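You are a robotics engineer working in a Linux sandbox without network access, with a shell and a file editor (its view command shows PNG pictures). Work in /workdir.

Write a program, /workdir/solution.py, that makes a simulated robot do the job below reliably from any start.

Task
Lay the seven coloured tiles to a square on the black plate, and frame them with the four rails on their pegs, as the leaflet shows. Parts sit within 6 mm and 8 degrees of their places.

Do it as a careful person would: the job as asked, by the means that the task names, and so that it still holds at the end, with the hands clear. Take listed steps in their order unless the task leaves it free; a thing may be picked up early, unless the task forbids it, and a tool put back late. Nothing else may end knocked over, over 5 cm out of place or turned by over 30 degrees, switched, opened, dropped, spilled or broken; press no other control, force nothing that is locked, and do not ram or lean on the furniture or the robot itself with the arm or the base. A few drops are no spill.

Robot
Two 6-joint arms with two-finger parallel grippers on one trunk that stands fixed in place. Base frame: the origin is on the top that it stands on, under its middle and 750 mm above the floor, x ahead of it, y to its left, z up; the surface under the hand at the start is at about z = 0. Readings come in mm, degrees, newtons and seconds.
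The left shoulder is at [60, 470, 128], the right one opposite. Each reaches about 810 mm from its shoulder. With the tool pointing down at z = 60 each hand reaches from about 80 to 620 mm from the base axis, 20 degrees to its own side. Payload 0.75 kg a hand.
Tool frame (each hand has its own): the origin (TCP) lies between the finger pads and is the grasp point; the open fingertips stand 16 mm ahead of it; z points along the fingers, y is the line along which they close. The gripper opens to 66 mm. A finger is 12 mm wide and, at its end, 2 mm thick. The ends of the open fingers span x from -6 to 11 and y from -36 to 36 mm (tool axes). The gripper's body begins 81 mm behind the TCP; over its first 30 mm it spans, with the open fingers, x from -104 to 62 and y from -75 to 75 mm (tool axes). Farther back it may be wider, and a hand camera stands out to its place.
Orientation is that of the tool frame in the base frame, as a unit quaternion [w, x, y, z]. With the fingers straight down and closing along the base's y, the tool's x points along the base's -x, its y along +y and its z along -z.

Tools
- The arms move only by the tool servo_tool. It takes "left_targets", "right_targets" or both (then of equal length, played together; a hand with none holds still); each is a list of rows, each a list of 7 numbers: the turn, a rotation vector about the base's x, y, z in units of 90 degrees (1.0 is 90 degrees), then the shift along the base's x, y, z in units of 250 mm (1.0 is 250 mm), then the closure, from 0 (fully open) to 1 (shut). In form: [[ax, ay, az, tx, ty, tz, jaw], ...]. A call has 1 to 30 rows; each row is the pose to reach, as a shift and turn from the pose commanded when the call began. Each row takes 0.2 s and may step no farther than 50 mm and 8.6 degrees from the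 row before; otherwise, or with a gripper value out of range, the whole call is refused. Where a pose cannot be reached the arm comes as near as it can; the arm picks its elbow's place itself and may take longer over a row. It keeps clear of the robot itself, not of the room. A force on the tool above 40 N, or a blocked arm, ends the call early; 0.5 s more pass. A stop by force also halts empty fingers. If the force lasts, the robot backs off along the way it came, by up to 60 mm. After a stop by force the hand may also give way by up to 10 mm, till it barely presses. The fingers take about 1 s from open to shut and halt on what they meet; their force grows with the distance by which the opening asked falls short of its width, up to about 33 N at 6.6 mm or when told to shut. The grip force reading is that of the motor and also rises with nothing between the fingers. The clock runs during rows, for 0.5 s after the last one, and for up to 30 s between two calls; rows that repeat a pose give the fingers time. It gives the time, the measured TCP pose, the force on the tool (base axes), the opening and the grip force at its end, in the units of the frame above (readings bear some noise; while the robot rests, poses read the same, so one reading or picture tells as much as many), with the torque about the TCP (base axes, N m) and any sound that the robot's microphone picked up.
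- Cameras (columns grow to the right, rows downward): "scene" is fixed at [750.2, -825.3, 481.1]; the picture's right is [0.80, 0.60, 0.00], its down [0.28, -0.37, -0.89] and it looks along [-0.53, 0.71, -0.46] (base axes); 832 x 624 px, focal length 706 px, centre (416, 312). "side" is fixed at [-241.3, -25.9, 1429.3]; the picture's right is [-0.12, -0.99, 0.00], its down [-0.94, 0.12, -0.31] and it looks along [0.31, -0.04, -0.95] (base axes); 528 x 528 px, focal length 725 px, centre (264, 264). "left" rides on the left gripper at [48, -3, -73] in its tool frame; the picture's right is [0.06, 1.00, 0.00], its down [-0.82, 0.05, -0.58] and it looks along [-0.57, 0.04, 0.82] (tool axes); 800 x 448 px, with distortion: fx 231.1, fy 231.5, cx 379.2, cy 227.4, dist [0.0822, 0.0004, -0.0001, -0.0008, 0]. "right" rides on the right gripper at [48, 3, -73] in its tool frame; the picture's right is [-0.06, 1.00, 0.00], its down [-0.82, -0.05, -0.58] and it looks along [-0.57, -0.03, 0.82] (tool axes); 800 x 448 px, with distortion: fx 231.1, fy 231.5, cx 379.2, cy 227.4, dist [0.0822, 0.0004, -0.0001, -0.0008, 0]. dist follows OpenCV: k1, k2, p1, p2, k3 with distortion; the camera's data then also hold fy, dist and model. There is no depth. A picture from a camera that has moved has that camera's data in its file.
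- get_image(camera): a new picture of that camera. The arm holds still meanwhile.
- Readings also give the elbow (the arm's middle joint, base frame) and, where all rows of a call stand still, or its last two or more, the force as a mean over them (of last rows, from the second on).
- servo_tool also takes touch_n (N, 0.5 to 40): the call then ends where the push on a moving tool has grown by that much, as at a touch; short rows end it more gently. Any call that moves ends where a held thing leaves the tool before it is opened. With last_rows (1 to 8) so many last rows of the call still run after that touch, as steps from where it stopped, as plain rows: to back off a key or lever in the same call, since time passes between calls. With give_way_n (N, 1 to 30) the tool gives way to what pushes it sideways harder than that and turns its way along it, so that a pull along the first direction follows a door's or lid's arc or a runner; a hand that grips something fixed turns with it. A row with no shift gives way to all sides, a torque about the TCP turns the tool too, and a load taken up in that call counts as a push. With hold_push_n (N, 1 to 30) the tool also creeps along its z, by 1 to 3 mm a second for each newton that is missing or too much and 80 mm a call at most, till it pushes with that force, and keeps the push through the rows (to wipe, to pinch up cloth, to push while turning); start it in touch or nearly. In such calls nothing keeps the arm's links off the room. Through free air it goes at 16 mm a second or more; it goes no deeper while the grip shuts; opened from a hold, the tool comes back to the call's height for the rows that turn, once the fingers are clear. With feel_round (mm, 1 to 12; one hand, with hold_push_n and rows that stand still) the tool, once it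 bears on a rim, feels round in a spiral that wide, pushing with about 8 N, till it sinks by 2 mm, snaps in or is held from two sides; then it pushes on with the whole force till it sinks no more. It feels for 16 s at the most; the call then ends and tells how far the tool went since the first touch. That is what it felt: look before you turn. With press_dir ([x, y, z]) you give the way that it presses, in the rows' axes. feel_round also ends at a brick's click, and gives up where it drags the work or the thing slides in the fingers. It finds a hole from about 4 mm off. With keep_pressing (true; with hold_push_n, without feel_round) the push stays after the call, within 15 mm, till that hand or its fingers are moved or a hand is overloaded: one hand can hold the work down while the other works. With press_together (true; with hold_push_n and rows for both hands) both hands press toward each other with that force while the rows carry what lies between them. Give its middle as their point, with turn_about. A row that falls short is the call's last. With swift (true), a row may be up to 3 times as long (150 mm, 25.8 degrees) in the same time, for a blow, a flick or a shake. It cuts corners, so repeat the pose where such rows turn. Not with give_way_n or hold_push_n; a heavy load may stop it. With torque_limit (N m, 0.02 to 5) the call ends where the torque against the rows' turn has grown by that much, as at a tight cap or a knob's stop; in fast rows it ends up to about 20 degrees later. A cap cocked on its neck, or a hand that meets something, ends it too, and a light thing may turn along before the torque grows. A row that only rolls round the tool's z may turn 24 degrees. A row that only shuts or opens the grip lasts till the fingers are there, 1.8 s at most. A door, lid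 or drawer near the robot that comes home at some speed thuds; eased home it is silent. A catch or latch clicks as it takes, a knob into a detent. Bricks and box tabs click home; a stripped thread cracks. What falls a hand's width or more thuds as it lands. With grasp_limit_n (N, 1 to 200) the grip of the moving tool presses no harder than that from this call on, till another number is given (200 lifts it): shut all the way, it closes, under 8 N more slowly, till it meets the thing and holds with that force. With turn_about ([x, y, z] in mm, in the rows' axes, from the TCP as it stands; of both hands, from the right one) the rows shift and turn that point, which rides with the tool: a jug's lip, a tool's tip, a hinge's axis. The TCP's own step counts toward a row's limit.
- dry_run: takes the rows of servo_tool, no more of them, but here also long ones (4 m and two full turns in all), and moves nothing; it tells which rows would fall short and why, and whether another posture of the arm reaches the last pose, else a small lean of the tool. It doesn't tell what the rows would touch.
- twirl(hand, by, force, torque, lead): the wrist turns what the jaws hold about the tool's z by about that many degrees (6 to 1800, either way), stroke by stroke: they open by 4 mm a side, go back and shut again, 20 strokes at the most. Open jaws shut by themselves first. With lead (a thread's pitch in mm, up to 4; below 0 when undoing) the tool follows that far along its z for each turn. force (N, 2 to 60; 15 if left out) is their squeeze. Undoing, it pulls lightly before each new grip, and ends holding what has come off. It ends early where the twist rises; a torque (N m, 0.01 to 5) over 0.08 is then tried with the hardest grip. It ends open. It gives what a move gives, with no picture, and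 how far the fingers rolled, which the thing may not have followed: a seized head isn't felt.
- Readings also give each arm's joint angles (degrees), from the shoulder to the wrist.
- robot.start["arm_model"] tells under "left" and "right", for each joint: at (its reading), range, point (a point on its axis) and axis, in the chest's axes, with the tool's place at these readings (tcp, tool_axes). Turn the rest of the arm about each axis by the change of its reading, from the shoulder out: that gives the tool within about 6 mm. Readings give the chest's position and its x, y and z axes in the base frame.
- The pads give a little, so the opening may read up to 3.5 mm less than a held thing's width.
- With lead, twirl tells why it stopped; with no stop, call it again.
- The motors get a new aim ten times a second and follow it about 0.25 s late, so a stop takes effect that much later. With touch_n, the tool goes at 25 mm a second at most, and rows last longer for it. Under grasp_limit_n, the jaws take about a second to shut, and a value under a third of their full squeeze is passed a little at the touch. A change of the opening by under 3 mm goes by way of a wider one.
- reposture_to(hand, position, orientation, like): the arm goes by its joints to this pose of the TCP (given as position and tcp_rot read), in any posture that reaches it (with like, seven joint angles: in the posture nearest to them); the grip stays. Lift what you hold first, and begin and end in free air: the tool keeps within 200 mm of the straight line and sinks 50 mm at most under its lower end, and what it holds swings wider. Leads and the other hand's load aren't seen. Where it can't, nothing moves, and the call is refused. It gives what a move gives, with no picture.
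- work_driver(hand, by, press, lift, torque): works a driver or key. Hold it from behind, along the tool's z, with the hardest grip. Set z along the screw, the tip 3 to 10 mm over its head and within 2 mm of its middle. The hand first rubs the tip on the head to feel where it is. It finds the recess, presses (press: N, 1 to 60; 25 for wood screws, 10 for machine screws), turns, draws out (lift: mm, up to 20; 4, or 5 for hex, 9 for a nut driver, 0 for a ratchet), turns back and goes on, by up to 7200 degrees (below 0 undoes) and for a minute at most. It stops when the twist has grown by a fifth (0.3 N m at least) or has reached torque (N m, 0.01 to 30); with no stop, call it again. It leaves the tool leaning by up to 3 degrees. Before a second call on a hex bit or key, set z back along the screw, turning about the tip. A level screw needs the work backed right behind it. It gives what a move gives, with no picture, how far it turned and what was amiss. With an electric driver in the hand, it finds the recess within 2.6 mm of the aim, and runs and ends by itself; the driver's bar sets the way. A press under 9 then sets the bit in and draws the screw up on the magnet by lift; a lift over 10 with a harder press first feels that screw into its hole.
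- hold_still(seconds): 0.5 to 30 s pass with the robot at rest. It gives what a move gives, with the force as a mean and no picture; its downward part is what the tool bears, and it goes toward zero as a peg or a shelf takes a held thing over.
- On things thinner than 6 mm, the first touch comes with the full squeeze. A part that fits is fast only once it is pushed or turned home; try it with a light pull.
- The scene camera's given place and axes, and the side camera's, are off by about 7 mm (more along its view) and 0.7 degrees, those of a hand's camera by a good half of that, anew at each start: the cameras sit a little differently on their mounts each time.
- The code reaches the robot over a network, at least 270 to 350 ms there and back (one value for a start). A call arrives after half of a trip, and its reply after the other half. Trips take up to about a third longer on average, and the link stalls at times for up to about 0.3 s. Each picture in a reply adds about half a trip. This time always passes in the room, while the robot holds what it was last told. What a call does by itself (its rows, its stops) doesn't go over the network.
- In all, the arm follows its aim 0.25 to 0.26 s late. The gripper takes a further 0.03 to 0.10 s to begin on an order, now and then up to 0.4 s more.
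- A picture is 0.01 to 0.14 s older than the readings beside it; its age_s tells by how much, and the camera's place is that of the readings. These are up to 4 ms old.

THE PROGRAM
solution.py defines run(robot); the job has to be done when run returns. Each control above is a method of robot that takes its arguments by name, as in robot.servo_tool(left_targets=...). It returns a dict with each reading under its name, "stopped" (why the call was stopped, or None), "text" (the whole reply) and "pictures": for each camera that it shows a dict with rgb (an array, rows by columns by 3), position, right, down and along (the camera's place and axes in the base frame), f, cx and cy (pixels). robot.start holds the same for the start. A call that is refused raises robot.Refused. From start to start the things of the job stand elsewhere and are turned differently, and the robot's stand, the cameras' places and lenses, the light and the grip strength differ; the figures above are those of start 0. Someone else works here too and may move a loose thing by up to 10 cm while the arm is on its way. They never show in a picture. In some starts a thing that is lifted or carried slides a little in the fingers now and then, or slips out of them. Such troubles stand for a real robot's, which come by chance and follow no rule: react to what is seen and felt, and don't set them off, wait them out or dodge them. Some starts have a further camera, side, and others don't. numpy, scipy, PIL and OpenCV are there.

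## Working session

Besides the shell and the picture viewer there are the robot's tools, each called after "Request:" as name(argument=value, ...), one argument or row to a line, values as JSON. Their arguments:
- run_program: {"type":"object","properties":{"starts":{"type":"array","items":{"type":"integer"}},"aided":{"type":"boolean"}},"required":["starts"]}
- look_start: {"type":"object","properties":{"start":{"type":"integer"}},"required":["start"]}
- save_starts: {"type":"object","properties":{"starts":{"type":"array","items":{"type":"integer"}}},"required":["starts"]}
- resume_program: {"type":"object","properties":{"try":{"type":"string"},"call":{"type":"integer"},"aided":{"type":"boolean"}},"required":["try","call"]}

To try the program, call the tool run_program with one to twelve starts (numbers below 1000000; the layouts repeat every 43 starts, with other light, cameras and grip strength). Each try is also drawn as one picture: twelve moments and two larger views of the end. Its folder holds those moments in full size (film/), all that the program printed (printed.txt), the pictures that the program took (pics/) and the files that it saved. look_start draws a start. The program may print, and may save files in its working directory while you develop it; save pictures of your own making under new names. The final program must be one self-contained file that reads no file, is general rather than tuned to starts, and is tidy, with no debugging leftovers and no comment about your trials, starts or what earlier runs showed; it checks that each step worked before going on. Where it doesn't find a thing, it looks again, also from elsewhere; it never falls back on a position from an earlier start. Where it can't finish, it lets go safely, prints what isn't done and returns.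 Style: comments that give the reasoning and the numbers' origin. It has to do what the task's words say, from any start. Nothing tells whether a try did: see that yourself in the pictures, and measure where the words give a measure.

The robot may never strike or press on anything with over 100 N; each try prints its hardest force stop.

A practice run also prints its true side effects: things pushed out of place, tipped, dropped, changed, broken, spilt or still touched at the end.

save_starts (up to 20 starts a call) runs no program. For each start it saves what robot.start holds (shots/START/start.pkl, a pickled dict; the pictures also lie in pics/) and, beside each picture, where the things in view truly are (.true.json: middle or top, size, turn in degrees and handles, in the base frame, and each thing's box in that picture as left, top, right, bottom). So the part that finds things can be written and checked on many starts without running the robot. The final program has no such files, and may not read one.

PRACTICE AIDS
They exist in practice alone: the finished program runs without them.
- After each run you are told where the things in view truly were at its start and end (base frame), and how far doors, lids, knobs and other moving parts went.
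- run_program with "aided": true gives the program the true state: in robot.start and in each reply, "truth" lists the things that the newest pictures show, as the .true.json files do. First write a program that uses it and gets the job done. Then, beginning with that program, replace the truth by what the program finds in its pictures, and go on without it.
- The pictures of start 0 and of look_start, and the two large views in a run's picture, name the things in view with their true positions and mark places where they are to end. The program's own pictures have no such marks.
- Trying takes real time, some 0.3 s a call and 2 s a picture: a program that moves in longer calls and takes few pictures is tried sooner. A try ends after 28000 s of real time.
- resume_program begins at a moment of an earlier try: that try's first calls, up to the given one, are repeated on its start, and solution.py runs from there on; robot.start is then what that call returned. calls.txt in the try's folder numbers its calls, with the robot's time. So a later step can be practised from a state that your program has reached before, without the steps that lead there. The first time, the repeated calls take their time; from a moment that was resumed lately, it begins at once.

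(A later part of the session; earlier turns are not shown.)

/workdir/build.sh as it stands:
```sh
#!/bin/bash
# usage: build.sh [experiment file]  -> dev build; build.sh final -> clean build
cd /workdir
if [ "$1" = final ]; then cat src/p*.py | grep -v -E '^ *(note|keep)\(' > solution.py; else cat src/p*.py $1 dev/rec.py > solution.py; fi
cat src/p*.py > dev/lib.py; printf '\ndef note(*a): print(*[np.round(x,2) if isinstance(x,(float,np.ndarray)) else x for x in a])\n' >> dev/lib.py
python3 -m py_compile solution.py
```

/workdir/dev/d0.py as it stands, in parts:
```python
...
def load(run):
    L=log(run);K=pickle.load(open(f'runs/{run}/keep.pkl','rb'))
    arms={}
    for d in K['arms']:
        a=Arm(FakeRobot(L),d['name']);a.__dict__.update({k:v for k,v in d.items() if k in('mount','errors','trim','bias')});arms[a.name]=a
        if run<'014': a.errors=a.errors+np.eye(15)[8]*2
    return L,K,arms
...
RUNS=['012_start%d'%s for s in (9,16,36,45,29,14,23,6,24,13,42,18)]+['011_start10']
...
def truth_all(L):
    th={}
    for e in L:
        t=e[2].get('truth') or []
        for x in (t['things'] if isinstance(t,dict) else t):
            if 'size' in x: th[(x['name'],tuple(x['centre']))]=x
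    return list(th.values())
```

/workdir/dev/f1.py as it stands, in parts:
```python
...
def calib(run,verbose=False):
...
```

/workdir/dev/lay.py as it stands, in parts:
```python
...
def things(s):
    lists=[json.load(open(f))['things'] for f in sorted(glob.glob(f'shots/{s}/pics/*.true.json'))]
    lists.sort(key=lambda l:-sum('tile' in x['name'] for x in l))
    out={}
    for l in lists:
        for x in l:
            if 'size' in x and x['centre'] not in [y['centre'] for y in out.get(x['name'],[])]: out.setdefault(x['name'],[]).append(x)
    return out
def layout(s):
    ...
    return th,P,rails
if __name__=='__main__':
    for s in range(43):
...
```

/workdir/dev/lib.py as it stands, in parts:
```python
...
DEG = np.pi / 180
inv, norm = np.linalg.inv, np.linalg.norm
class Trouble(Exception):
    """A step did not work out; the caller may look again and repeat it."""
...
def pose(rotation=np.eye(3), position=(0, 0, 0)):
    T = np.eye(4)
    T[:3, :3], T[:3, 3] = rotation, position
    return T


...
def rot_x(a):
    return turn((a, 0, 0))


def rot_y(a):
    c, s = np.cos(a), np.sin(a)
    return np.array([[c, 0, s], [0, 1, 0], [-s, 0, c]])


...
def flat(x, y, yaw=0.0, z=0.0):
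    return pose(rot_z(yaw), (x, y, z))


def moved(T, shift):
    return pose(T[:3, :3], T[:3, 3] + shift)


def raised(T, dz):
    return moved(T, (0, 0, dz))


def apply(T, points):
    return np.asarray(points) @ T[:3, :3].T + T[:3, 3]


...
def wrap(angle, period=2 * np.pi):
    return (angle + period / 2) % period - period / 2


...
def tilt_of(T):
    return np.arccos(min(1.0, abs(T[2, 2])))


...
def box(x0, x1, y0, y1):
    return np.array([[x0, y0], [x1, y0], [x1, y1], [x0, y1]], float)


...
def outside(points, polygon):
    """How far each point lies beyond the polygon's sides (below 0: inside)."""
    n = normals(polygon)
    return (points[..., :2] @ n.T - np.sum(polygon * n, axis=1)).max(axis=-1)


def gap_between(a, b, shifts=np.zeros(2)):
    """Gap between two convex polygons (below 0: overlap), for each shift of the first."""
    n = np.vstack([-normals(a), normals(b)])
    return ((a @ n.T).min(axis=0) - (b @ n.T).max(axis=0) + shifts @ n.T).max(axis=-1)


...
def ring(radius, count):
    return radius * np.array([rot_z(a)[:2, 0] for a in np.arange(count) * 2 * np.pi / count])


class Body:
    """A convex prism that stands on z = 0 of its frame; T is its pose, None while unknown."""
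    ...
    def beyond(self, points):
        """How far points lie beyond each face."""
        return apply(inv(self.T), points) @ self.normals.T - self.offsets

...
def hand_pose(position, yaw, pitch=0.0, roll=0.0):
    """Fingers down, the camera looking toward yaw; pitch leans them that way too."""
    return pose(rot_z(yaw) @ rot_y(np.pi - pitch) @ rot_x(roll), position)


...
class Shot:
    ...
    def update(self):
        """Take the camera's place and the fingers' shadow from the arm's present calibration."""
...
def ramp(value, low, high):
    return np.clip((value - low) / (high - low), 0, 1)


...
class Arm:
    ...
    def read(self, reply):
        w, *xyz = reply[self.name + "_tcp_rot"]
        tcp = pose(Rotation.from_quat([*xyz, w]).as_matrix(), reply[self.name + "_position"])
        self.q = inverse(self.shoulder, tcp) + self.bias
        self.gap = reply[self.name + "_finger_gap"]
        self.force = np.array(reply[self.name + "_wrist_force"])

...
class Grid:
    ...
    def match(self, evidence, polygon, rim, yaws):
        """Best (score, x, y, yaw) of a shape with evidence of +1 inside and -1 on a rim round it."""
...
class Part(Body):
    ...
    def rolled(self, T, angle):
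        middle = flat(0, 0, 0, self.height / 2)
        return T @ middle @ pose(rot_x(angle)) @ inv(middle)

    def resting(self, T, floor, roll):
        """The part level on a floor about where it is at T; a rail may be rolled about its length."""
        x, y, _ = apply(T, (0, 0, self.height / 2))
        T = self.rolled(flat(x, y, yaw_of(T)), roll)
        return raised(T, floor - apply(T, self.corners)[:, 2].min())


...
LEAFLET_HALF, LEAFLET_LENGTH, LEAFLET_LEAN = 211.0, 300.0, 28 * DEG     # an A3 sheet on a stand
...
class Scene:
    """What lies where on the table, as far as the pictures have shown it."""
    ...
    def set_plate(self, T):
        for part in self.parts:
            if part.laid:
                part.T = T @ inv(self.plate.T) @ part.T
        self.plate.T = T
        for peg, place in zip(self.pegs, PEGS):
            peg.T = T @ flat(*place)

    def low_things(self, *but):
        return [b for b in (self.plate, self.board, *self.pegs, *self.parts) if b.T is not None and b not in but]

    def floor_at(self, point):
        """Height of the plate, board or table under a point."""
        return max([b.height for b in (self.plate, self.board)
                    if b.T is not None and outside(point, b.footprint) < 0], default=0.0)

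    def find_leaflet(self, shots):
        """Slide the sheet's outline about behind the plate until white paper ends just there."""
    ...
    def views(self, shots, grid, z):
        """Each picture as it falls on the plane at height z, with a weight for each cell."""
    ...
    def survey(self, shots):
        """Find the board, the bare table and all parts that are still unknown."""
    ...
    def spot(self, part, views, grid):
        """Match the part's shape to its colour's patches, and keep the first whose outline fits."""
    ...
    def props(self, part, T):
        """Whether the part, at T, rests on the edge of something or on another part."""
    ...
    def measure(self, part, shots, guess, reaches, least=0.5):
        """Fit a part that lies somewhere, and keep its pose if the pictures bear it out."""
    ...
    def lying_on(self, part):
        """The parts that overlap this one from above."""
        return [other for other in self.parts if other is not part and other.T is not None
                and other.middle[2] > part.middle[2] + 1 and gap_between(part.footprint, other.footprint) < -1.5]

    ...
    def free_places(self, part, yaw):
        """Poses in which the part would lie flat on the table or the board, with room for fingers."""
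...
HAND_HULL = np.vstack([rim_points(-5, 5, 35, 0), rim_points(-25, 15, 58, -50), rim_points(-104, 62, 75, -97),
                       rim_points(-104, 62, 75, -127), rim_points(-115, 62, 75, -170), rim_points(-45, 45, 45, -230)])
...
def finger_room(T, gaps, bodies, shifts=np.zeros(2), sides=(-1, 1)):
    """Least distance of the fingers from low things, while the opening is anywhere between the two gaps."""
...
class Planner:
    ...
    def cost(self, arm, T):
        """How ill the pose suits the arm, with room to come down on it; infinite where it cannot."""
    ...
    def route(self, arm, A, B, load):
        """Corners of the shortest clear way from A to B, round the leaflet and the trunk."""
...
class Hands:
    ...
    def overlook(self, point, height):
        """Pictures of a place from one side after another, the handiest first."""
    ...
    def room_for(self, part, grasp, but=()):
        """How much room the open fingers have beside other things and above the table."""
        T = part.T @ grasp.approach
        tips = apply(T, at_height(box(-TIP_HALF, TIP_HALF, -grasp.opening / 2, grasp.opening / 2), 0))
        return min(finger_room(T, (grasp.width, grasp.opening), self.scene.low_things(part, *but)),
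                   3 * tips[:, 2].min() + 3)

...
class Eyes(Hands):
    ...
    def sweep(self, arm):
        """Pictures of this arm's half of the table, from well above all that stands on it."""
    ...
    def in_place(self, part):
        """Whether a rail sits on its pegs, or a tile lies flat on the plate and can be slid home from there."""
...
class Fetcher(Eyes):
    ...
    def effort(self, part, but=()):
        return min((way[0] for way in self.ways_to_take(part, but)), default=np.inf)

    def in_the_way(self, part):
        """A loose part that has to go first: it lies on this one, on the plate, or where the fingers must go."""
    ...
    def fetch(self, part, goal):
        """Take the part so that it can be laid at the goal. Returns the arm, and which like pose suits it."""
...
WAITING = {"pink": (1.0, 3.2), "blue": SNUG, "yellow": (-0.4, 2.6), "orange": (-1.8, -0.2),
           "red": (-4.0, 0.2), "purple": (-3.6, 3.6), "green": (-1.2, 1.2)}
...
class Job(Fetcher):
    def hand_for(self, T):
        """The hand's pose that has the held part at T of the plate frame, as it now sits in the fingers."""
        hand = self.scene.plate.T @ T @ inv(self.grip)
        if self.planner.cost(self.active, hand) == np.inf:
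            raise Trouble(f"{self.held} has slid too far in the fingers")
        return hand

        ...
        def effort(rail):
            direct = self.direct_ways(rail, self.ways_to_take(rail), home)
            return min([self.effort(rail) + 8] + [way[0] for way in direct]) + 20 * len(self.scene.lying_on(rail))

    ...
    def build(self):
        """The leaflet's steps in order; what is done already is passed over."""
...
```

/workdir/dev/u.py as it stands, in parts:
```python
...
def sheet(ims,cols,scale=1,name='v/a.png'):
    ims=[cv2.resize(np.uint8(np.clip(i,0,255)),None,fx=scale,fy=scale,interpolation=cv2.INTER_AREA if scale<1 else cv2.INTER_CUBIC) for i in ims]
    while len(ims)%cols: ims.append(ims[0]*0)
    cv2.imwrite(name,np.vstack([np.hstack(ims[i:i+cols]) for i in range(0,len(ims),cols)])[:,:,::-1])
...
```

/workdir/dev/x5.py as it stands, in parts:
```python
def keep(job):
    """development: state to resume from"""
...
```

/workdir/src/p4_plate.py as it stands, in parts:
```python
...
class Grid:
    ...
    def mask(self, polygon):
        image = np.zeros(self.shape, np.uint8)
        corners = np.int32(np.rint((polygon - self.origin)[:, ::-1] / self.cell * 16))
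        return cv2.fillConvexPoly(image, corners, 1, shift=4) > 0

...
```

```bash
cd /workdir && cat > dev/f3.py <<'EOF'
from f1 import *
import io,contextlib
verbose=len(sys.argv)>1
ims=[]
for run in (['012_start'+sys.argv[1]] if verbose else RUNS[:12]):
    if not verbose: lib.note=lambda *a: print(*[np.round(x,2) if isinstance(x,(float,np.ndarray)) else x for x in a],end=' | ') if a[0] in('leaflet','board') else None
    with contextlib.redirect_stdout(io.StringIO()): L,S,arms,plate=calib(run)
    for s in S.values(): s.update()
    t=time.time();tags=pickle.load(open(f'runs/{run}/keep.pkl','rb'))['tags']
    shots=[s for k,(i,s) in enumerate(S.items()) if k not in (5,11) and tags.get(i) in (None,'survey')]
    sc=Scene();sc.set_plate(plate);sc.find_leaflet(shots);sc.survey(shots)
    th=[x for x in truth_all(L[:35]) if 'tile' in x['name'] or x['name']=='frame rail']
    off=plate[:2,3]-[x for x in truth_all(L) if x['name']=='frame plate'][0]['centre'][:2]
    o=[]
    for p in sc.parts:
        if p.T is None: o.append(p.name+' MISSING');continue
        m=apply(p.T,(0,0,p.height/2))-np.r_[off,0];x=min(th,key=lambda x:norm(m-x['centre']))
        d=m-x['centre']
        if abs(d[2])>1.5 or abs(tilt_of(p.T)/DEG-x['tilt'])>3 or norm(d[:2])>(4 if p.is_rail else 14): o.append(f"{p.name} {d} tilt {tilt_of(p.T)/DEG:.0f}/{x['tilt']}")
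    print(run,'%.1fs'%(time.time()-t),'\n   ',*o)
    im=np.dstack([np.uint8(sc.known)*160]*3)
    for b in sc.low_things(): im[sc.grid.mask(b.footprint)]=(60,60,255) if b in sc.parts else (90,90,120)
    for yaw in (0,1.57):
        for T in sc.free_places(sc.rails[0],yaw):
            c=np.int32((T[:2,3]-sc.grid.origin)/2.5);im[c[0]:c[0]+2,c[1]:c[1]+2]=(255,0,0)
    ims.append(im[::-1,::-1])
    pickle.dump((sc.known,),open(f'dev/known_{run}.pkl','wb'))
sheet(ims,3)
EOF
time python3 dev/f3.py
```

```text
leaflet [173.1  -16.4    0.01] 1480.89 | board 0.67 335.0 -212.5 -90.0 | 012_start9 10.5s 
    pink [ 17.96 -14.49   2.38] tilt 0/0 blue [ -5.78 -18.6    1.12] tilt 0/0 rail [-1.34  1.98  3.2 ] tilt 15/7
leaflet [175.9 -30.6   0. ] 1545.58 | board 0.75 377.5 -160.0 -90.0 | 012_start16 9.8s 
    pink [ -6.08 -12.74   0.46] tilt 0/0 blue [ -2.34 -17.5    0.08] tilt 0/0 rail [ 2.42 -1.09 -1.93] tilt 0/0
leaflet [180.5  -21.8    0.02] 1791.12 | board 0.66 390.0 -157.5 -90.0 | 012_start36 9.3s 
    pink [15.55 -6.88  0.59] tilt 0/0 blue [ -8.28 -17.24   0.91] tilt 0/0 rail [ 2.16  3.45 -0.5 ] tilt 0/0 rail [ 1.9   2.05 -0.84] tilt 88/6
leaflet [172.7  -15.     0.01] 1328.38 | board 0.68 390.0 -200.0 -90.0 | 012_start45 10.8s 
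    pink [-17.06  -9.14   0.55] tilt 0/0 blue [-15.49 -12.1    0.34] tilt 0/0 orange [-7.25 -1.53  2.05] tilt 0/0 green MISSING rail [ 3.21  2.94 -4.05] tilt 0/36
leaflet [181.2 -12.4   0. ] 1602.06 | board 0.71 382.5 -162.5 -90.0 | 012_start29 10.1s 
    pink [ -9.89 -12.96   0.34] tilt 0/0 blue [ 4.04 15.28  0.66] tilt 0/0 orange [-5.36 -5.7  -0.38] tilt 0/9 rail [0.09 1.64 7.11] tilt 45/0
leaflet [173.9 -11.8   0. ] 1172.26 | board 0.73 395.0 -202.5 -90.0 | 012_start14 10.3s 
    pink [-20.76   6.33  -0.22] tilt 0/0 blue [-11.31  14.87   1.35] tilt 0/0 rail [2.12 1.47 0.09] tilt 67/4
leaflet [173.5  -14.4    0.01] 1521.28 | board 0.74 385.0 -202.5 -90.0 | 012_start23 13.8s 
    pink [  6.   -17.9    0.55] tilt 0/0 blue [-15.81 -11.96   0.56] tilt 0/0 yellow [-0.03  8.58 -1.04] tilt 0/7 rail [4.67 1.72 1.9 ] tilt 0/0 rail [5.68 1.51 1.49] tilt 25/21 rail MISSING
leaflet [179.   -10.    -0.01] 1605.98 | board 0.69 382.5 -160.0 -90.0 | 012_start6 10.4s 
    pink [ 6.69 18.41  1.4 ] tilt 0/0 blue [-13.51  -9.43   1.52] tilt 0/0 yellow [-5.66  6.82 -3.94] tilt 0/0 rail [-3.97  1.23  0.15] tilt 0/0
leaflet [173.5  -17.6   -0.02] 1743.31 | board 0.72 342.5 -152.5 84.0 | 012_start24 9.8s 
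    pink [ -2.5  -17.52   1.16] tilt 0/0 blue [17.29  8.32  0.7 ] tilt 0/0 rail [ 1.18 10.1  -1.19] tilt 0/90
leaflet [182.1   -8.    -0.01] 1811.86 | board 0.74 337.5 -310.0 -90.0 | 012_start13 10.2s 
    pink [16.37 -3.96  1.8 ] tilt 0/0 blue [-5.88 17.18  1.02] tilt 0/0 rail [ 2.15  1.12 -1.5 ] tilt 29/39
leaflet [173.8  -16.2    0.01] 1437.18 | board 0.72 390.0 -157.5 -90.0 | 012_start42 9.5s 
    pink [-10.26 -14.52   0.74] tilt 0/0 blue [ 9.57 10.35  1.12] tilt 0/0 red [1.55 1.11 1.78] tilt 0/0 rail [-4.66  3.17 -1.28] tilt 0/0 rail [ 5.16 -3.6   1.77] tilt 39/4
leaflet [172.7  -15.     0.01] 1496.59 | board 0.67 382.5 -197.5 -90.0 | 012_start18 9.4s 
    blue [-23.69   0.46   1.99] tilt 0/0 rail [-0.22 -4.49  8.19] tilt 38/90 rail [ 1.85 -0.17  2.9 ] tilt 82/9
real	2m46.775s
user	2m46.790s
sys	0m3.601s
```

View /workdir/v/a.png

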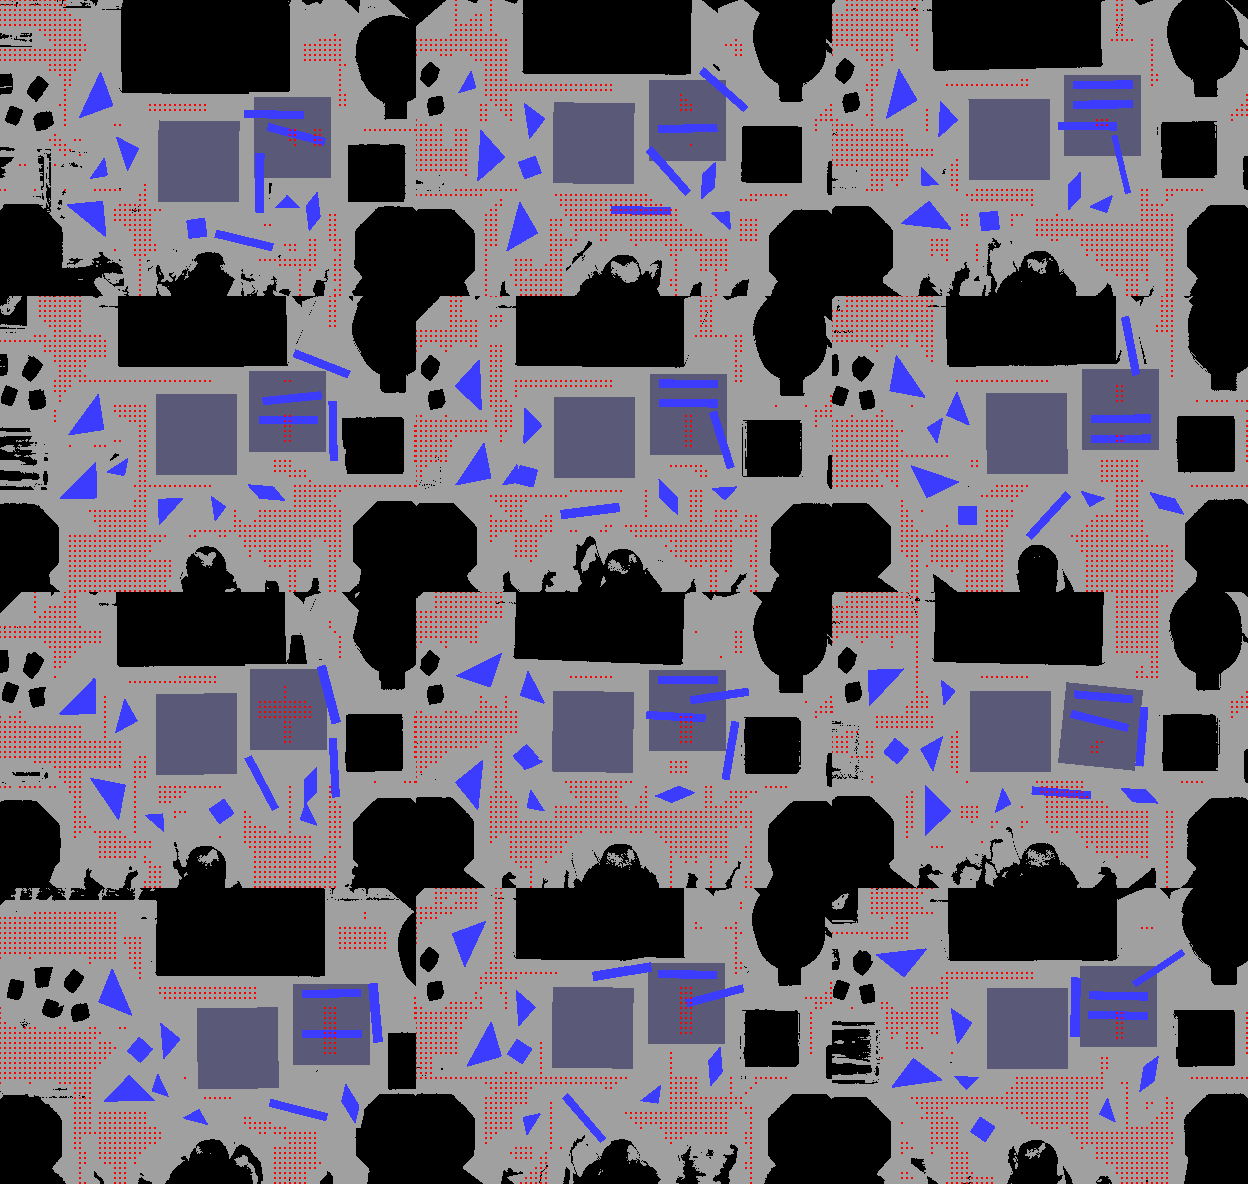

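```bash
cd /workdir && python3 dev/f3.py 45 | grep -E "green|orange|rail" | cut -c1-170; python3 dev/f3.py 23 | grep -E "rail|yellow|red" | cut -c1-170; python3 - <<'EOF'
import sys;sys.path.insert(0,'dev')
from lay import *
for s in (45,23):
    th=things(s)
    for n,l in th.items():
        if 'rail' in n or 'square' in n or 'small' in n or 'paral' in n:
            for x in l: print(s,n,x['centre'],x['yaw'],x['tilt'],x['foot_top_z'])
EOF
```

```text
  measure orange [247.36 219.1    2.55] -146.68 tilt 0.01 0.5 0.41 [0.47 0.5  0.44]
spot orange 0.63 [247.36 219.1    5.05] 0.01
  measure green [252.53 221.04   0.65] 15.88 tilt 0.03 0.46 0.55 [0.16 0.46 0.46]
  measure green [150. 100.   0.] 48.0 tilt 0.0 0.0 5.87 [-0.3  0.   0. ]
  measure green [362.5 285.    0. ] 56.0 tilt 0.0 0.0 5.87 [-0.3  0.   0. ]
  measure rail [ 367.94 -202.23   10.4 ] 90.06 tilt 0.02 0.87 0.33 [0.55 0.59 0.45 0.52 0.87 0.87]
spot rail 0.94 [ 367.94 -202.24   16.4 ] 0.02
  measure rail [ 341.2  -314.1     0.93] 1.15 tilt 0.06 0.6 0.39 [0.35 0.35 0.39 0.32 0.6  0.59]
spot rail 0.82 [ 341.21 -314.1     6.93] 0.06
  measure rail [ 508.83 -285.42   -0.05] 68.61 tilt 0.04 0.7 0.78 [0.42 0.53 0.43 0.43 0.68 0.7 ]
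spot rail 0.73 [ 508.82 -285.42    5.95] 0.04
  measure rail [ 423.01 -211.43   11.15] 95.82 tilt 0.16 0.84 0.4 [0.55 0.37 0.43 0.39 0.84 0.84]
spot rail 0.71 [ 423.01 -211.45   17.15] 0.16
  measure green [252.53 221.04   0.65] 15.88 tilt 0.03 0.46 0.55 [0.16 0.46 0.46]
  measure green [150. 100.   0.] 48.0 tilt 0.0 0.0 5.87 [-0.3  0.   0. ]
  measure green [362.5 285.    0. ] 56.0 tilt 0.0 0.0 5.87 [-0.3  0.   0. ]
    pink [-17.06  -9.14   0.55] tilt 0/0 blue [-15.49 -12.1    0.34] tilt 0/0 orange [-7.25 -1.53  2.05] tilt 0/0 green MISSING rail [ 3.21  2.94 -4.05] tilt 0/36
  measure yellow [ 118.65 -250.09    1.46] -153.52 tilt 0.06 0.68 0.52 [0.66 0.68 0.67]
spot yellow 0.8 [ 118.65 -250.09    3.96] 0.06
  measure red [ 193.11 -257.37    1.52] 90.87 tilt 0.08 0.75 0.34 [0.47 0.75 0.75]
spot red 0.8 [ 193.11 -257.37    4.02] 0.08
  measure rail [ 239.35 -316.95    1.9 ] 2.99 tilt 0.03 0.53 0.41 [0.33 0.27 0.29 0.36 0.53 0.5 ]
spot rail 0.85 [ 239.35 -316.95    7.9 ] 0.03
  measure rail [ 422.27 -300.65   11.04] 15.93 tilt 24.7 0.79 0.38 [0.66 0.71 0.52 0.55 0.04 0.03]
spot rail 0.79 [ 422.37 -303.16   16.49] 24.7
  measure rail [ 493.06 -213.45    5.42] -4.15 tilt 35.68 0.49 0.74 [0.37 0.41 0.32 0.29 0.07 0.07]
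  measure rail [ 201.18 -135.64    0.59] 27.8 tilt 0.16 0.54 0.29 [0.41 0.37 0.39 0.4  0.54 0.54]
spot rail 0.53 [ 201.17 -135.65    6.59] 0.16
  measure rail [ 493.06 -213.45    5.42] -4.15 tilt 35.68 0.49 0.74 [0.37 0.41 0.32 0.29 0.07 0.07]
  measure rail [ 527.45 -114.32    0.85] 91.73 tilt 0.02 0.24 0.96 [-0.13  0.07  0.   -0.13  0.23  0.24]
  measure rail [516.   155.18   0.46] 91.34 tilt 0.03 0.32 0.76 [ 0.11  0.1  -0.13 -0.03  0.32  0.32]
  measure rail [ 493.06 -213.45    5.42] -4.15 tilt 35.68 0.49 0.74 [0.37 0.41 0.32 0.29 0.07 0.07]
  measure rail [ 527.45 -114.32    0.85] 91.73 tilt 0.02 0.24 0.96 [-0.13  0.07  0.   -0.13  0.23  0.24]
  measure rail [516.   155.18   0.46] 91.34 tilt 0.03 0.32 0.76 [ 0.11  0.1  -0.13 -0.03  0.32  0.32]
    pink [  6.   -17.9    0.55] tilt 0/0 blue [-15.81 -11.96   0.56] tilt 0/0 yellow [-0.03  8.58 -1.04] tilt 0/7 rail [4.67 1.72 1.9 ] tilt 0/0 rail [5.68 1.51 1.49] til
45 frame rail [338.0, -318.0, 6.0] 1.0 0 [0.0, 12.0]
45 frame rail [365.0, -206.0, 16.0] -90.0 0 [10.0, 22.0]
45 frame rail [422.0, -215.0, 16.0] -84.0 0 [10.0, 22.0]
45 frame rail [504.0, -291.0, 10.0] 69.0 36 [0.0, 20.0]
45 small triangle tile [146.0, -19.0, 3.0] -132.0 0 [0.0, 5.0]
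45 small triangle tile [256.0, 217.0, 8.0] 71.0 0 [5.0, 10.0]
45 parallelogram tile [187.0, -149.0, 3.0] 169.0 0 [0.0, 5.0]
45 square tile [253.0, 218.0, 3.0] -29.0 0 [0.0, 5.0]
45 rail board [390.0, -206.0, 5.0] -90.0 0 [0.0, 10.0]
23 frame rail [241.0, -322.0, 6.0] -178.0 0 [0.0, 12.0]
23 frame rail [423.0, -308.0, 15.0] -166.0 21 [0.0, 31.0]
23 frame rail [492.0, -224.0, 16.0] -2.0 8 [0.0, 32.0]
23 frame rail [207.0, -139.0, 6.0] 28.0 0 [0.0, 12.0]
23 small triangle tile [125.0, -262.0, 5.0] 64.0 7 [-1.0, 11.0]
23 small triangle tile [109.0, 130.0, 3.0] 178.0 0 [0.0, 5.0]
23 parallelogram tile [196.0, -261.0, 3.0] -95.0 0 [0.0, 5.0]
23 square tile [136.0, -38.0, 3.0] -55.0 0 [0.0, 5.0]
23 rail board [390.0, -210.0, 5.0] -90.0 0 [0.0, 10.0]
```

```bash
cd /workdir && cat > dev/ed.py <<'EOF'
def sub(f,a,b):
    import glob
    f=glob.glob(f'/workdir/src/{f}*.py')[0]
    s=open(f).read(); assert s.count(a)==1,(f,s.count(a),a); open(f,'w').write(s.replace(a,b))
EOF
python3 - <<'EOF'
import sys;sys.path.insert(0,'dev')
from ed import sub
sub('p6','''        for _ in range(3):
            score, x, y, yaw = grid.match(evidence, part.outline, 6, yaws)
            if score < 0.2:
                break
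            guess = flat(x, y, yaw, self.floor_at(np.array([x, y])))
''','''        for attempt in range(3):
            score, x, y, yaw = grid.match(evidence, part.outline, 6, yaws)
            if score < 0.2:
                break
            guess = flat(x, y, yaw, self.floor_at(np.array([x, y])))
            if not attempt:
                part.hint = guess[:3, 3]
''')
sub('p6','''        rated = [(fit[1] - (0.08 if self.props(part, fit[0]) else 0.3), fit) for fit in fits]
''','''        rated = [(fit[1] - (0.06 if self.props(part, fit[0]) else 0.3) - 0.12 * ramp(tilt_of(fit[0]) / DEG, 12, 30), fit)
                 for fit in fits]
''')
sub('p6','''- 0.1 * on_side, fit))''','''- 0.12 * on_side, fit))''')
sub('p5','''        self.last = None        # where it was when it went missing''','''        self.hint = None        # while it is missing: the likeliest place to look''')
sub('p5','''        self.last = self.middle if''','''        self.hint = self.middle if''')
sub('p9','''        if part.last is not None:
            shots = list(islice(self.overlook(part.last, 130), 3))
            if shots:
                scene.spot(part, scene.views(shots, scene.grid, 16 if part.is_rail else 8), scene.grid)
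        if part.T is None:
            scene.survey([shot for arm in self.arms for shot in self.sweep(arm)])
        for y, x in product(range(-390, 391, 130), (110, 240, 370, 500)):
            shots = [] if part.T is not None else list(islice(self.overlook(np.array([x, y, 0.0]), 120), 2))
            if shots:
                scene.survey(shots)
        if part.T is None:
            raise Trouble(f"{part} is nowhere to be seen")
        part.laid = self.in_place(part)
''','''
        def look_at(point, height):
            if part.T is None and point is not None:
                shots = self.examine(point, height)
                if shots:
                    scene.spot(part, scene.views(shots, scene.grid, 16 if part.is_rail else 8), scene.grid)

        look_at(part.hint, 130)
        look_at(part.hint, 85)
        if part.T is None:
            scene.survey([shot for arm in self.arms for shot in self.sweep(arm)])
        look_at(part.hint, 85)
        for y, x in product(range(-390, 391, 130), (110, 240, 370, 500)):
            look_at(np.array([x, y, 0.0]), 110)
        if part.T is None:
            raise Trouble(f"{part} is nowhere to be seen")
        part.laid = self.in_place(part)

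    def examine(self, point, height):
        """Close pictures of a place from two sides; the loose parts there are measured anew."""
        shots = list(islice(self.overlook(point, height), 2))
        for shot in shots:
            self.review(shot, point, 120)
        return shots
''')
sub('p8','''        for other in scene.parts:
            if other.T is not None and other is not part and not other.laid \\
                    and gap_between(other.footprint, part.footprint) < 25:
                scene.measure(other, shots, other.T, (9, 6, 4, 2, 2), least=0.75)
''','''        self.review(shots[0], part.middle, 60, but=part)
''')
sub('p8','''        scene, self.grasp = self.scene, grasp
        room =''','''        self.grasp = grasp
        room =''')
sub('p8','''    def confirm(self, part, shots):''','''    def review(self, shot, point, radius, but=None):
        """Measure the loose parts round a point again, as far as this picture shows them well."""
        for part in self.scene.parts:
            if part.T is not None and part is not but and not part.laid and outside(point, part.footprint) < radius:
                self.scene.measure(part, [shot], part.T, (9, 6, 4, 2, 2), least=0.7)

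    def confirm(self, part, shots):''')
sub('pa','''        for detours in range(6):
            other = self.in_the_way(part)
''','''        if tilt_of(part.T) > 2 * DEG or self.effort(part) > 4 or self.scene.lying_on(part):
            self.examine(part.middle, 85)
        for detours in range(6):
            other = self.in_the_way(part)
''')
EOF
./build.sh dev/x5.py
cat > dev/mock.py <<'EOF'
"""planner-only walk through each layout"""
from lay import *
import lib,time
def boxes(th):
    out=[]
    for n,l in th.items():
        for x in l:
            if not any(k in n for k in('tile','frame','rail board','leaflet','button','switch')) and 'size' in x and abs(x['centre'][0]-300)<450 and abs(x['centre'][1])<600 and x['foot_top_z'][0]>-5:
                a,b=x['size'][:2];out.append((n,Body(box(-a/2,a/2,-b/2,b/2),x['foot_top_z'][1],flat(*x['centre'][:2],x['yaw']*DEG))))
    return out
class Robot:
    def __init__(s,st): s.start=pickle.load(open(f'shots/{st}/start.pkl','rb'))
class Mock(Job):
    def allowed(s,arm,T): return True
    def examine(s,*a): return []
    def inspect(s): pass
    def fly(s,arm,T):
        load=apply(s.grip,s.held.corners) if s.held else np.zeros((0,3))
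        A=s.at if arm is s.active else hand_pose((270,440*arm.side,210),-45*DEG*arm.side)
        s.planner.route(arm,A,raised(T,55),load);s.at=raised(T,55);s.active=arm
    def pick(s,arm,part,grasp):
        T=part.T@grasp.approach;s.fly(arm,T);c=s.planner.cost(arm,T);r=s.room_for(part,grasp)
        un=finger_room(T,(grasp.width,grasp.opening),[b for n,b in s.extra])
        hullgap=min([b.beyond(apply(T,HAND_HULL)).max(1).min() for n,b in s.extra]+[99])
        s.txt.append(f"{part.name}:{arm.name[0]}"+(f"(c{c:.1f} g{grasp.cost:.1f} r{r:.1f} foot{norm(T[:2,3]-arm.shoulder[:2]):.0f} pole{norm(T[:2,3]):.0f})" if c>3 or grasp.cost>2.6 or r<1.5 else '')+(f"!!other{un:.0f},{hullgap:.0f}" if un<4 or hullgap<6 else ''))
        s.held,s.grasp,s.grip=part,grasp,inv(grasp.hand)
    def set_down(s,arm,T):
        s.fly(arm,T@inv(s.grip));p=s.held;s.txt[-1]+=f"->[{T[0,3]:.0f},{T[1,3]:.0f} c{s.planner.cost(arm,T@inv(s.grip)):.0f}]";p.T=p.resting(T,s.scene.floor_at(T[:2,3]),0);s.held=None
    def put(s,part,goal):
        arm,end=s.fetch(part,goal);T=s.hand_for(end);s.fly(arm,T);c=s.planner.cost(arm,T)
        if c>3: s.txt[-1]+=f"=>c{c:.1f}"
        part.T,part.laid,s.held=s.scene.plate.T@end,True,None
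    def lay_rail(s,rail): s.put(rail,rail.home)
    def lay_tile(s,part): s.put(part,moved(part.home,(*WAITING[part.name],0)))
    def tidy(s,*a): pass
    def overhang(s): return 0
def setup(st):
    th,P,rails=layout(st);job=Mock(Robot(st));sc=job.scene;job.txt=[]
    x=th['frame plate'][0];sc.anchor=flat(*x['centre'][:2],wrap(x['yaw']*DEG,np.pi/2));sc.set_plate(sc.anchor)
    x=th['rail board'][0];sc.board.T=flat(*x['centre'][:2],x['yaw']*DEG)
    sc.leaflet.T=sc.anchor@flat(176,-14)@pose(rot_x(np.pi/2),(0,LEAFLET_HALF,0))
    for k,T in P.items(): sc.tiles[k].T=T
    for r,(T,tilt,span) in zip(sc.rails,rails):
        pitch=np.arcsin(np.clip((span-12-(6*np.sin(2*tilt*DEG)+1 if tilt>15 else 0))/146,0,1)) if tilt<80 else 0
        roll=np.sqrt(max((tilt*DEG)**2-pitch**2,0)) if tilt>10 else 0
        c=[r.rolled(T@flat(0,0,0,6)@pose(rot_y(a*pitch))@flat(0,0,0,-6),b*roll) for a in(1,-1) for b in(1,-1)]
        def pen(T):
            pts=apply(T,np.vstack([(1-k)*r.corners+k*r.corners[[1,0,3,2,5,4,7,6]] for k in np.linspace(0,.5,12)]))
            return sum(np.clip(-b.beyond(pts).max(1),0,None).sum() for b in (sc.board,sc.plate))+np.clip(-pts[:,2],0,None).sum()
        r.T=min(c,key=pen)
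    job.extra=boxes(th)
    sc.known[:]=True
    for b in [b for n,b in job.extra]+[Body(ring(60,8),9,flat(0,0))]+[Body(ring(100,8),9,flat(40,y)) for y in(470,-470)]+[Body(box(0,200,-215,215),9,sc.anchor@flat(170,-14))]: sc.known&=~sc.grid.mask(b.footprint)
    return job
if __name__=='__main__':
    lib.note=lambda *a:None;lib.keep=lambda *a:None
    for st in map(int,sys.argv[1:]):
        job=setup(st);t=time.time()
        if any(p.T is None for p in job.scene.parts): print(st,'incomplete',[p.name for p in job.scene.parts if p.T is None]);continue
        try: job.build()
        except Trouble as e: job.txt.append('TROUBLE '+str(e))
        print(st,'%.0fs'%(time.time()-t),*job.txt,flush=True)
EOF
time python3 dev/mock.py 11 0
```

```text
11 20s rail:r(c0.0 g4.1 r9.3 foot386 pole363) rail:r pink:l blue:l yellow:r->[190,55 c0] yellow:l orange:l red:r purple:l green:l rail:r->[202,55 c0] rail:l rail:r(c0.0 g4.1 r20.0 foot496 pole537)Traceback (most recent call last):
  File "/workdir/dev/mock.py", line 58, in <module>
    job=setup(st);t=time.time()
  File "/workdir/dev/mock.py", line 40, in setup
    x=th['rail board'][0];sc.board.T=flat(*x['centre'][:2],x['yaw']*DEG)
      ~~^^^^^^^^^^^^^^
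KeyError: 'rail board'

real	0m20.990s
user	0m20.944s
sys	0m0.212s
```

```bash
cd /workdir && sed -i "s/x=th\['rail board'\]\[0\];/x=th.get('rail board',[dict(centre=sc.anchor[:2,3]+(60,-235),yaw=-90)])[0];/" dev/mock.py && mkdir -p /tmp/mk && cp dev/*.py /tmp/mk/ && (OMP_NUM_THREADS=1 nohup python3 dev/mock.py $(seq 0 42) > dev/mock.txt 2>&1 &) ; sleep 5
```

```text
(no output)
```

Request:
run_program(
  starts=[11,16,36,22],
)

```text
start 11: the program ran to its end; ended at 2107 s after 904 calls; force stops 0; side effects: none; picture: runs/021_start11/film.png
truly, at the start (base frame, mm): frame rail middle [315.0, -160.0, 16.0], turned -90.0 degrees; frame rail middle [352.0, -180.0, 16.0], turned 92.0 degrees; frame rail middle [415.0, -160.0, 16.0], turned -90.0 degrees; frame rail middle [506.0, -212.0, 14.0], turned -151.0 degrees; large triangle tile middle [114.0, 155.0, 3.0], turned -63.0 degrees; large triangle tile middle [298.0, 349.0, 3.0], turned 5.0 degrees; small triangle tile middle [200.0, -94.0, 3.0], turned -46.0 degrees; small triangle tile middle [407.0, 340.0, 3.0], turned 4.0 degrees; parallelogram tile middle [78.0, -162.0, 3.0], turned 68.0 degrees; medium triangle tile middle [365.0, 232.0, 3.0], turned -97.0 degrees; square tile middle [266.0, 238.0, 3.0], turned -71.0 degrees; frame plate middle [330.0, 75.0, 11.0], turned -90.0 degrees; rail board middle [390.0, -160.0, 5.0], turned -90.0 degrees; tangram leaflet middle [606.0, 61.0, 133.0], turned -90.0 degrees; colour reader middle [300.0, -375.0, 14.0], turned -90.0 degrees; read button middle [266.0, -417.0, 34.0], slid to -0.0 (shut 0.0, open 3.0)
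truly, at the end (base frame, mm): frame rail middle [406.0, 82.0, 20.0], turned 90.0 degrees; frame rail middle [342.0, 0.0, 20.0], turned 0.0 degrees; frame rail middle [324.0, 147.0, 20.0], turned 0.0 degrees; frame rail middle [204.0, 28.0, 6.0], turned -90.0 degrees; large triangle tile middle [394.0, 72.0, 17.0], turned -141.0 degrees; large triangle tile middle [331.0, 14.0, 17.0], turned 129.0 degrees; small triangle tile middle [367.0, 136.0, 17.0], turned -141.0 degrees; small triangle tile middle [305.0, 75.0, 17.0], turned -141.0 degrees; parallelogram tile middle [287.0, 58.0, 17.0], turned 174.0 degrees; medium triangle tile middle [289.0, 120.0, 17.0], turned 129.0 degrees; square tile middle [334.0, 106.0, 17.0], turned -45.0 degrees; read button middle [266.0, -417.0, 34.0], slid to -0.0 (shut 0.0, open 3.0); colour reader switch middle [335.0, -417.0, 33.0], turned to -12.0 degrees (shut -12.0, open 12.0); colour reader middle [300.0, -375.0, 14.0], turned -90.0 degrees; tangram tray middle [275.0, 525.0, 5.0], turned -90.0 degrees; puzzle timer middle [245.0, -560.0, 11.0], turned -90.0 degrees
truly, parts that move: read button slides from 0 (shut) to 3 (open) mm: -0 at the start, -0 to -0 on the way, -0 at the end; colour reader switch turns from -12 (shut) to 12 (open) degrees: -12 at the start, -12 to -12 on the way, -12 at the end; timer start button slides from 0 (shut) to 3 (open) mm: -0 at the start, -0 to -0 on the way, -0 at the end; timer reset button slides from 0 (shut) to 3 (open) mm: -0 at the start, -0 to -0 on the way, -0 at the end; turntable switch turns from -12 (shut) to 12 (open) degrees: -12 at the start, -12 to -12 on the way, -12 at the end; turntable plate turns from 0 (shut) to 360 (open) degrees: -0 at the start, -0 to -0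 on the way, -0 at the end
Looking again, since a rail is no longer where it was.
Looking again, since the tiles do not close up enough for the last rails.
Looking again, since a rail does not go onto its pegs.
Looking again, since a rail left the proper place.
Looking again, since the tiles do not close up enough for the last rails.
Looking again, since the tiles do not close up enough for the last rails.
Looking again, since the tiles do not close up enough for the last rails.
Looking again, since the tiles do not close up enough for the last rails.
Looking again, since the tiles do not close up enough for the last rails.
Not in place: a rail.

start 16: the program ran to its end; ended at 1750 s after 760 calls; force stops 0; side effects: none; picture: runs/021_start16/film.png
truly, at the start (base frame, mm): frame rail middle [262.0, -113.0, 13.0], turned 42.0 degrees; frame rail middle [365.0, -160.0, 16.0], turned -90.0 degrees; frame rail middle [461.0, -249.0, 16.0], turned 50.0 degrees; frame rail middle [163.0, -46.0, 6.0], turned -91.0 degrees; large triangle tile middle [123.0, 268.0, 3.0], turned -65.0 degrees; large triangle tile middle [300.0, 357.0, 3.0], turned -54.0 degrees; small triangle tile middle [138.0, -246.0, 3.0], turned -92.0 degrees; small triangle tile middle [483.0, 397.0, 3.0], turned 100.0 degrees; parallelogram tile middle [236.0, -214.0, 3.0], turned -99.0 degrees; medium triangle tile middle [384.0, 222.0, 3.0], turned -87.0 degrees; square tile middle [267.0, 233.0, 3.0], turned 111.0 degrees; frame plate middle [330.0, 75.0, 11.0], turned -90.0 degrees; colour reader middle [300.0, -375.0, 14.0], turned -90.0 degrees; colour reader switch middle [335.0, -417.0, 33.0], turned to -12.0 degrees (shut -12.0, open 12.0); tangram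 leaflet middle [599.0, 44.0, 133.0], turned -89.0 degrees; rail board middle [390.0, -160.0, 5.0], turned -90.0 degrees
truly, at the end (base frame, mm): frame rail middle [324.0, 148.0, 20.0], turned -180.0 degrees; frame rail middle [342.0, 1.0, 20.0], turned -180.0 degrees; frame rail middle [260.0, 65.0, 20.0], turned 90.0 degrees; frame rail middle [407.0, 84.0, 20.0], turned -90.0 degrees; large triangle tile middle [394.0, 71.0, 17.0], turned -141.0 degrees; large triangle tile middle [332.0, 14.0, 17.0], turned 129.0 degrees; small triangle tile middle [368.0, 136.0, 17.0], turned -142.0 degrees; small triangle tile middle [305.0, 75.0, 17.0], turned -142.0 degrees; parallelogram tile middle [288.0, 58.0, 17.0], turned 173.0 degrees; medium triangle tile middle [286.0, 115.0, 17.0], turned 141.0 degrees; square tile middle [335.0, 106.0, 17.0], turned 135.0 degrees; read button middle [266.0, -417.0, 34.0], slid to -0.0 (shut 0.0, open 3.0); colour reader switch middle [335.0, -417.0, 33.0], turned to -12.0 degrees (shut -12.0, open 12.0); colour reader middle [300.0, -375.0, 14.0], turned -90.0 degrees; timer start button middle [230.0, -539.0, 28.0], slid to -0.0 (shut 0.0, open 3.0); tangram tray middle [275.0, 525.0, 5.0], turned -90.0 degrees
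truly, parts that move: colour reader switch turns from -12 (shut) to 12 (open) degrees: -12 at the start, -12 to -12 on the way, -12 at the end; read button slides from 0 (shut) to 3 (open) mm: -0 at the start, -0 to -0 on the way, -0 at the end; timer start button slides from 0 (shut) to 3 (open) mm: -0 at the start, -0 to -0 on the way, -0 at the end; timer reset button slides from 0 (shut) to 3 (open) mm: -0 at the start, -0 to -0 on the way, -0 at the end; turntable switch turns from -12 (shut) to 12 (open) degrees: -12 at the start, -12 to -12 on the way, -12 at the end; turntable plate turns from 0 (shut) to 360 (open) degrees: -0 at the start, -0 to -0 on the way, -0 at the end
Looking again, since the yellow tile slipped out of the fingers.
Looking again, since the purple tile slipped out of the fingers.
Looking again, since seen from close by, the purple tile needs another grasp.
Looking again, since the left hand does not come down where it should.
Looking again, since the yellow tile left the proper place.
Looking again, since the purple tile is no longer where it was.
The square is laid and framed.

start 36: the program ran to its end; ended at 1559 s after 692 calls; force stops 0; side effects: none; picture: runs/021_start36/film.png
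truly, at the start (base frame, mm): frame rail middle [266.0, -207.0, 14.0], turned 13.0 degrees; frame rail middle [361.0, -125.0, 16.0], turned 89.0 degrees; frame rail middle [415.0, -160.0, 16.0], turned -90.0 degrees; frame rail middle [465.0, -160.0, 16.0], turned -90.0 degrees; large triangle tile middle [118.0, 287.0, 3.0], turned 32.0 degrees; large triangle tile middle [447.0, 363.0, 3.0], turned -65.0 degrees; small triangle tile middle [173.0, -157.0, 3.0], turned 155.0 degrees; small triangle tile middle [236.0, 274.0, 3.0], turned -6.0 degrees; parallelogram tile middle [199.0, -88.0, 3.0], turned -95.0 degrees; medium triangle tile middle [379.0, 229.0, 3.0], turned -99.0 degrees; square tile middle [126.0, 125.0, 3.0], turned -174.0 degrees; frame plate middle [330.0, 75.0, 11.0], turned -90.0 degrees; rail board middle [390.0, -160.0, 5.0], turned -90.0 degrees; colour reader middle [300.0, -375.0, 14.0], turned -90.0 degrees; colour reader switch middle [335.0, -417.0, 33.0], turned to -12.0 degrees (shut -12.0, open 12.0); read button middle [266.0, -417.0, 34.0], slid to -0.0 (shut 0.0, open 3.0)
truly, at the end (base frame, mm): frame rail middle [322.0, 148.0, 20.0], turned -180.0 degrees; frame rail middle [405.0, 84.0, 20.0], turned -90.0 degrees; frame rail middle [340.0, 1.0, 20.0], turned 180.0 degrees; frame rail middle [258.0, 65.0, 20.0], turned -90.0 degrees; large triangle tile middle [392.0, 73.0, 17.0], turned -141.0 degrees; large triangle tile middle [331.0, 14.0, 17.0], turned 129.0 degrees; small triangle tile middle [366.0, 137.0, 17.0], turned -141.0 degrees; small triangle tile middle [305.0, 76.0, 17.0], turned -141.0 degrees; parallelogram tile middle [287.0, 59.0, 17.0], turned -6.0 degrees; medium triangle tile middle [286.0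, 122.0, 17.0], turned 130.0 degrees; square tile middle [333.0, 108.0, 17.0], turned 135.0 degrees; read button middle [266.0, -417.0, 34.0], slid to -0.0 (shut 0.0, open 3.0); colour reader switch middle [335.0, -417.0, 33.0], turned to -12.0 degrees (shut -12.0, open 12.0); colour reader middle [300.0, -375.0, 14.0], turned -90.0 degrees; tangram tray middle [275.0, 525.0, 5.0], turned -90.0 degrees; puzzle timer middle [245.0, -560.0, 11.0], turned -90.0 degrees
truly, parts that move: colour reader switch turns from -12 (shut) to 12 (open) degrees: -12 at the start, -12 to -12 on the way, -12 at the end; read button slides from 0 (shut) to 3 (open) mm: -0 at the start, -0 to -0 on the way, -0 at the end; turntable switch turns from -12 (shut) to 12 (open) degrees: -12 at the start, -12 to -12 on the way, -12 at the end; timer start button slides from 0 (shut) to 3 (open) mm: -0 at the start, -0 to -0 on the way, -0 at the end
Looking again, since the yellow tile slipped out of the fingers.
Looking again, since the left hand does not come down where it should.
Looking again, since the orange tile slipped out of the fingers.
Looking again, since the blue tile left the proper place.
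Looking again, since seen from close by, the orange tile needs another grasp.
Not in place: the purple tile.

start 22: the program ran to its end; ended at 1647 s after 720 calls; force stops 0; side effects: none; picture: runs/021_start22/film.png
truly, at the start (base frame, mm): frame rail middle [315.0, -160.0, 16.0], turned -90.0 degrees; frame rail middle [427.0, -200.0, 16.0], turned 90.0 degrees; frame rail middle [151.0, -98.0, 6.0], turned -152.0 degrees; frame rail middle [465.0, -160.0, 16.0], turned -90.0 degrees; large triangle tile middle [195.0, 346.0, 3.0], turned -19.0 degrees; large triangle tile middle [432.0, 354.0, 3.0], turned -96.0 degrees; small triangle tile middle [156.0, 136.0, 3.0], turned 43.0 degrees; small triangle tile middle [336.0, 375.0, 3.0], turned -84.0 degrees; parallelogram tile middle [181.0, -241.0, 3.0], turned 122.0 degrees; medium triangle tile middle [364.0, 227.0, 3.0], turned -92.0 degrees; square tile middle [258.0, 238.0, 3.0], turned -108.0 degrees; rail board middle [390.0, -160.0, 5.0], turned -90.0 degrees; frame plate middle [330.0, 75.0, 11.0], turned -90.0 degrees; colour reader middle [300.0, -375.0, 14.0], turned -90.0 degrees; tangram leaflet middle [604.0, 128.0, 133.0], turned -90.0 degrees; colour reader switch middle [335.0, -417.0, 33.0], turned to -12.0 degrees (shut -12.0, open 12.0)
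truly, at the end (base frame, mm): frame rail middle [341.0, 0.0, 20.0], turned 180.0 degrees; frame rail middle [323.0, 147.0, 20.0], turned -180.0 degrees; frame rail middle [406.0, 82.0, 20.0], turned 90.0 degrees; frame rail middle [259.0, 64.0, 20.0], turned -90.0 degrees; large triangle tile middle [393.0, 71.0, 17.0], turned -141.0 degrees; large triangle tile middle [332.0, 12.0, 17.0], turned 129.0 degrees; small triangle tile middle [367.0, 136.0, 17.0], turned -141.0 degrees; small triangle tile middle [306.0, 74.0, 17.0], turned -141.0 degrees; parallelogram tile middle [288.0, 57.0, 17.0], turned 174.0 degrees; medium triangle tile middle [287.0, 120.0, 17.0], turned 130.0 degrees; square tile middle [334.0, 106.0, 17.0], turned -135.0 degrees; read button middle [266.0, -417.0, 34.0], slid to -0.0 (shut 0.0, open 3.0); colour reader switch middle [335.0, -417.0, 33.0], turned to -12.0 degrees (shut -12.0, open 12.0); colour reader middle [300.0, -375.0, 14.0], turned -90.0 degrees; tangram tray middle [275.0, 525.0, 5.0], turned -90.0 degrees; puzzle timer middle [245.0, -560.0, 11.0], turned -90.0 degrees
truly, parts that move: colour reader switch turns from -12 (shut) to 12 (open) degrees: -12 at the start, -12 to -12 on the way, -12 at the end; read button slides from 0 (shut) to 3 (open) mm: -0 at the start, -0 to -0 on the way, -0 at the end; turntable switch turns from -12 (shut) to 12 (open) degrees: -12 at the start, -12 to -12 on the way, -12 at the end; timer start button slides from 0 (shut) to 3 (open) mm: -0 at the start, -0 to -0 on the way, -0 at the end; turntable plate turns from 0 (shut) to 360 (open) degrees: -0 at the start, -0 to -0 on the way, -0 at the end
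Looking again, since the green tile does not come down clear of its neighbours.
The square is laid and framed.
```

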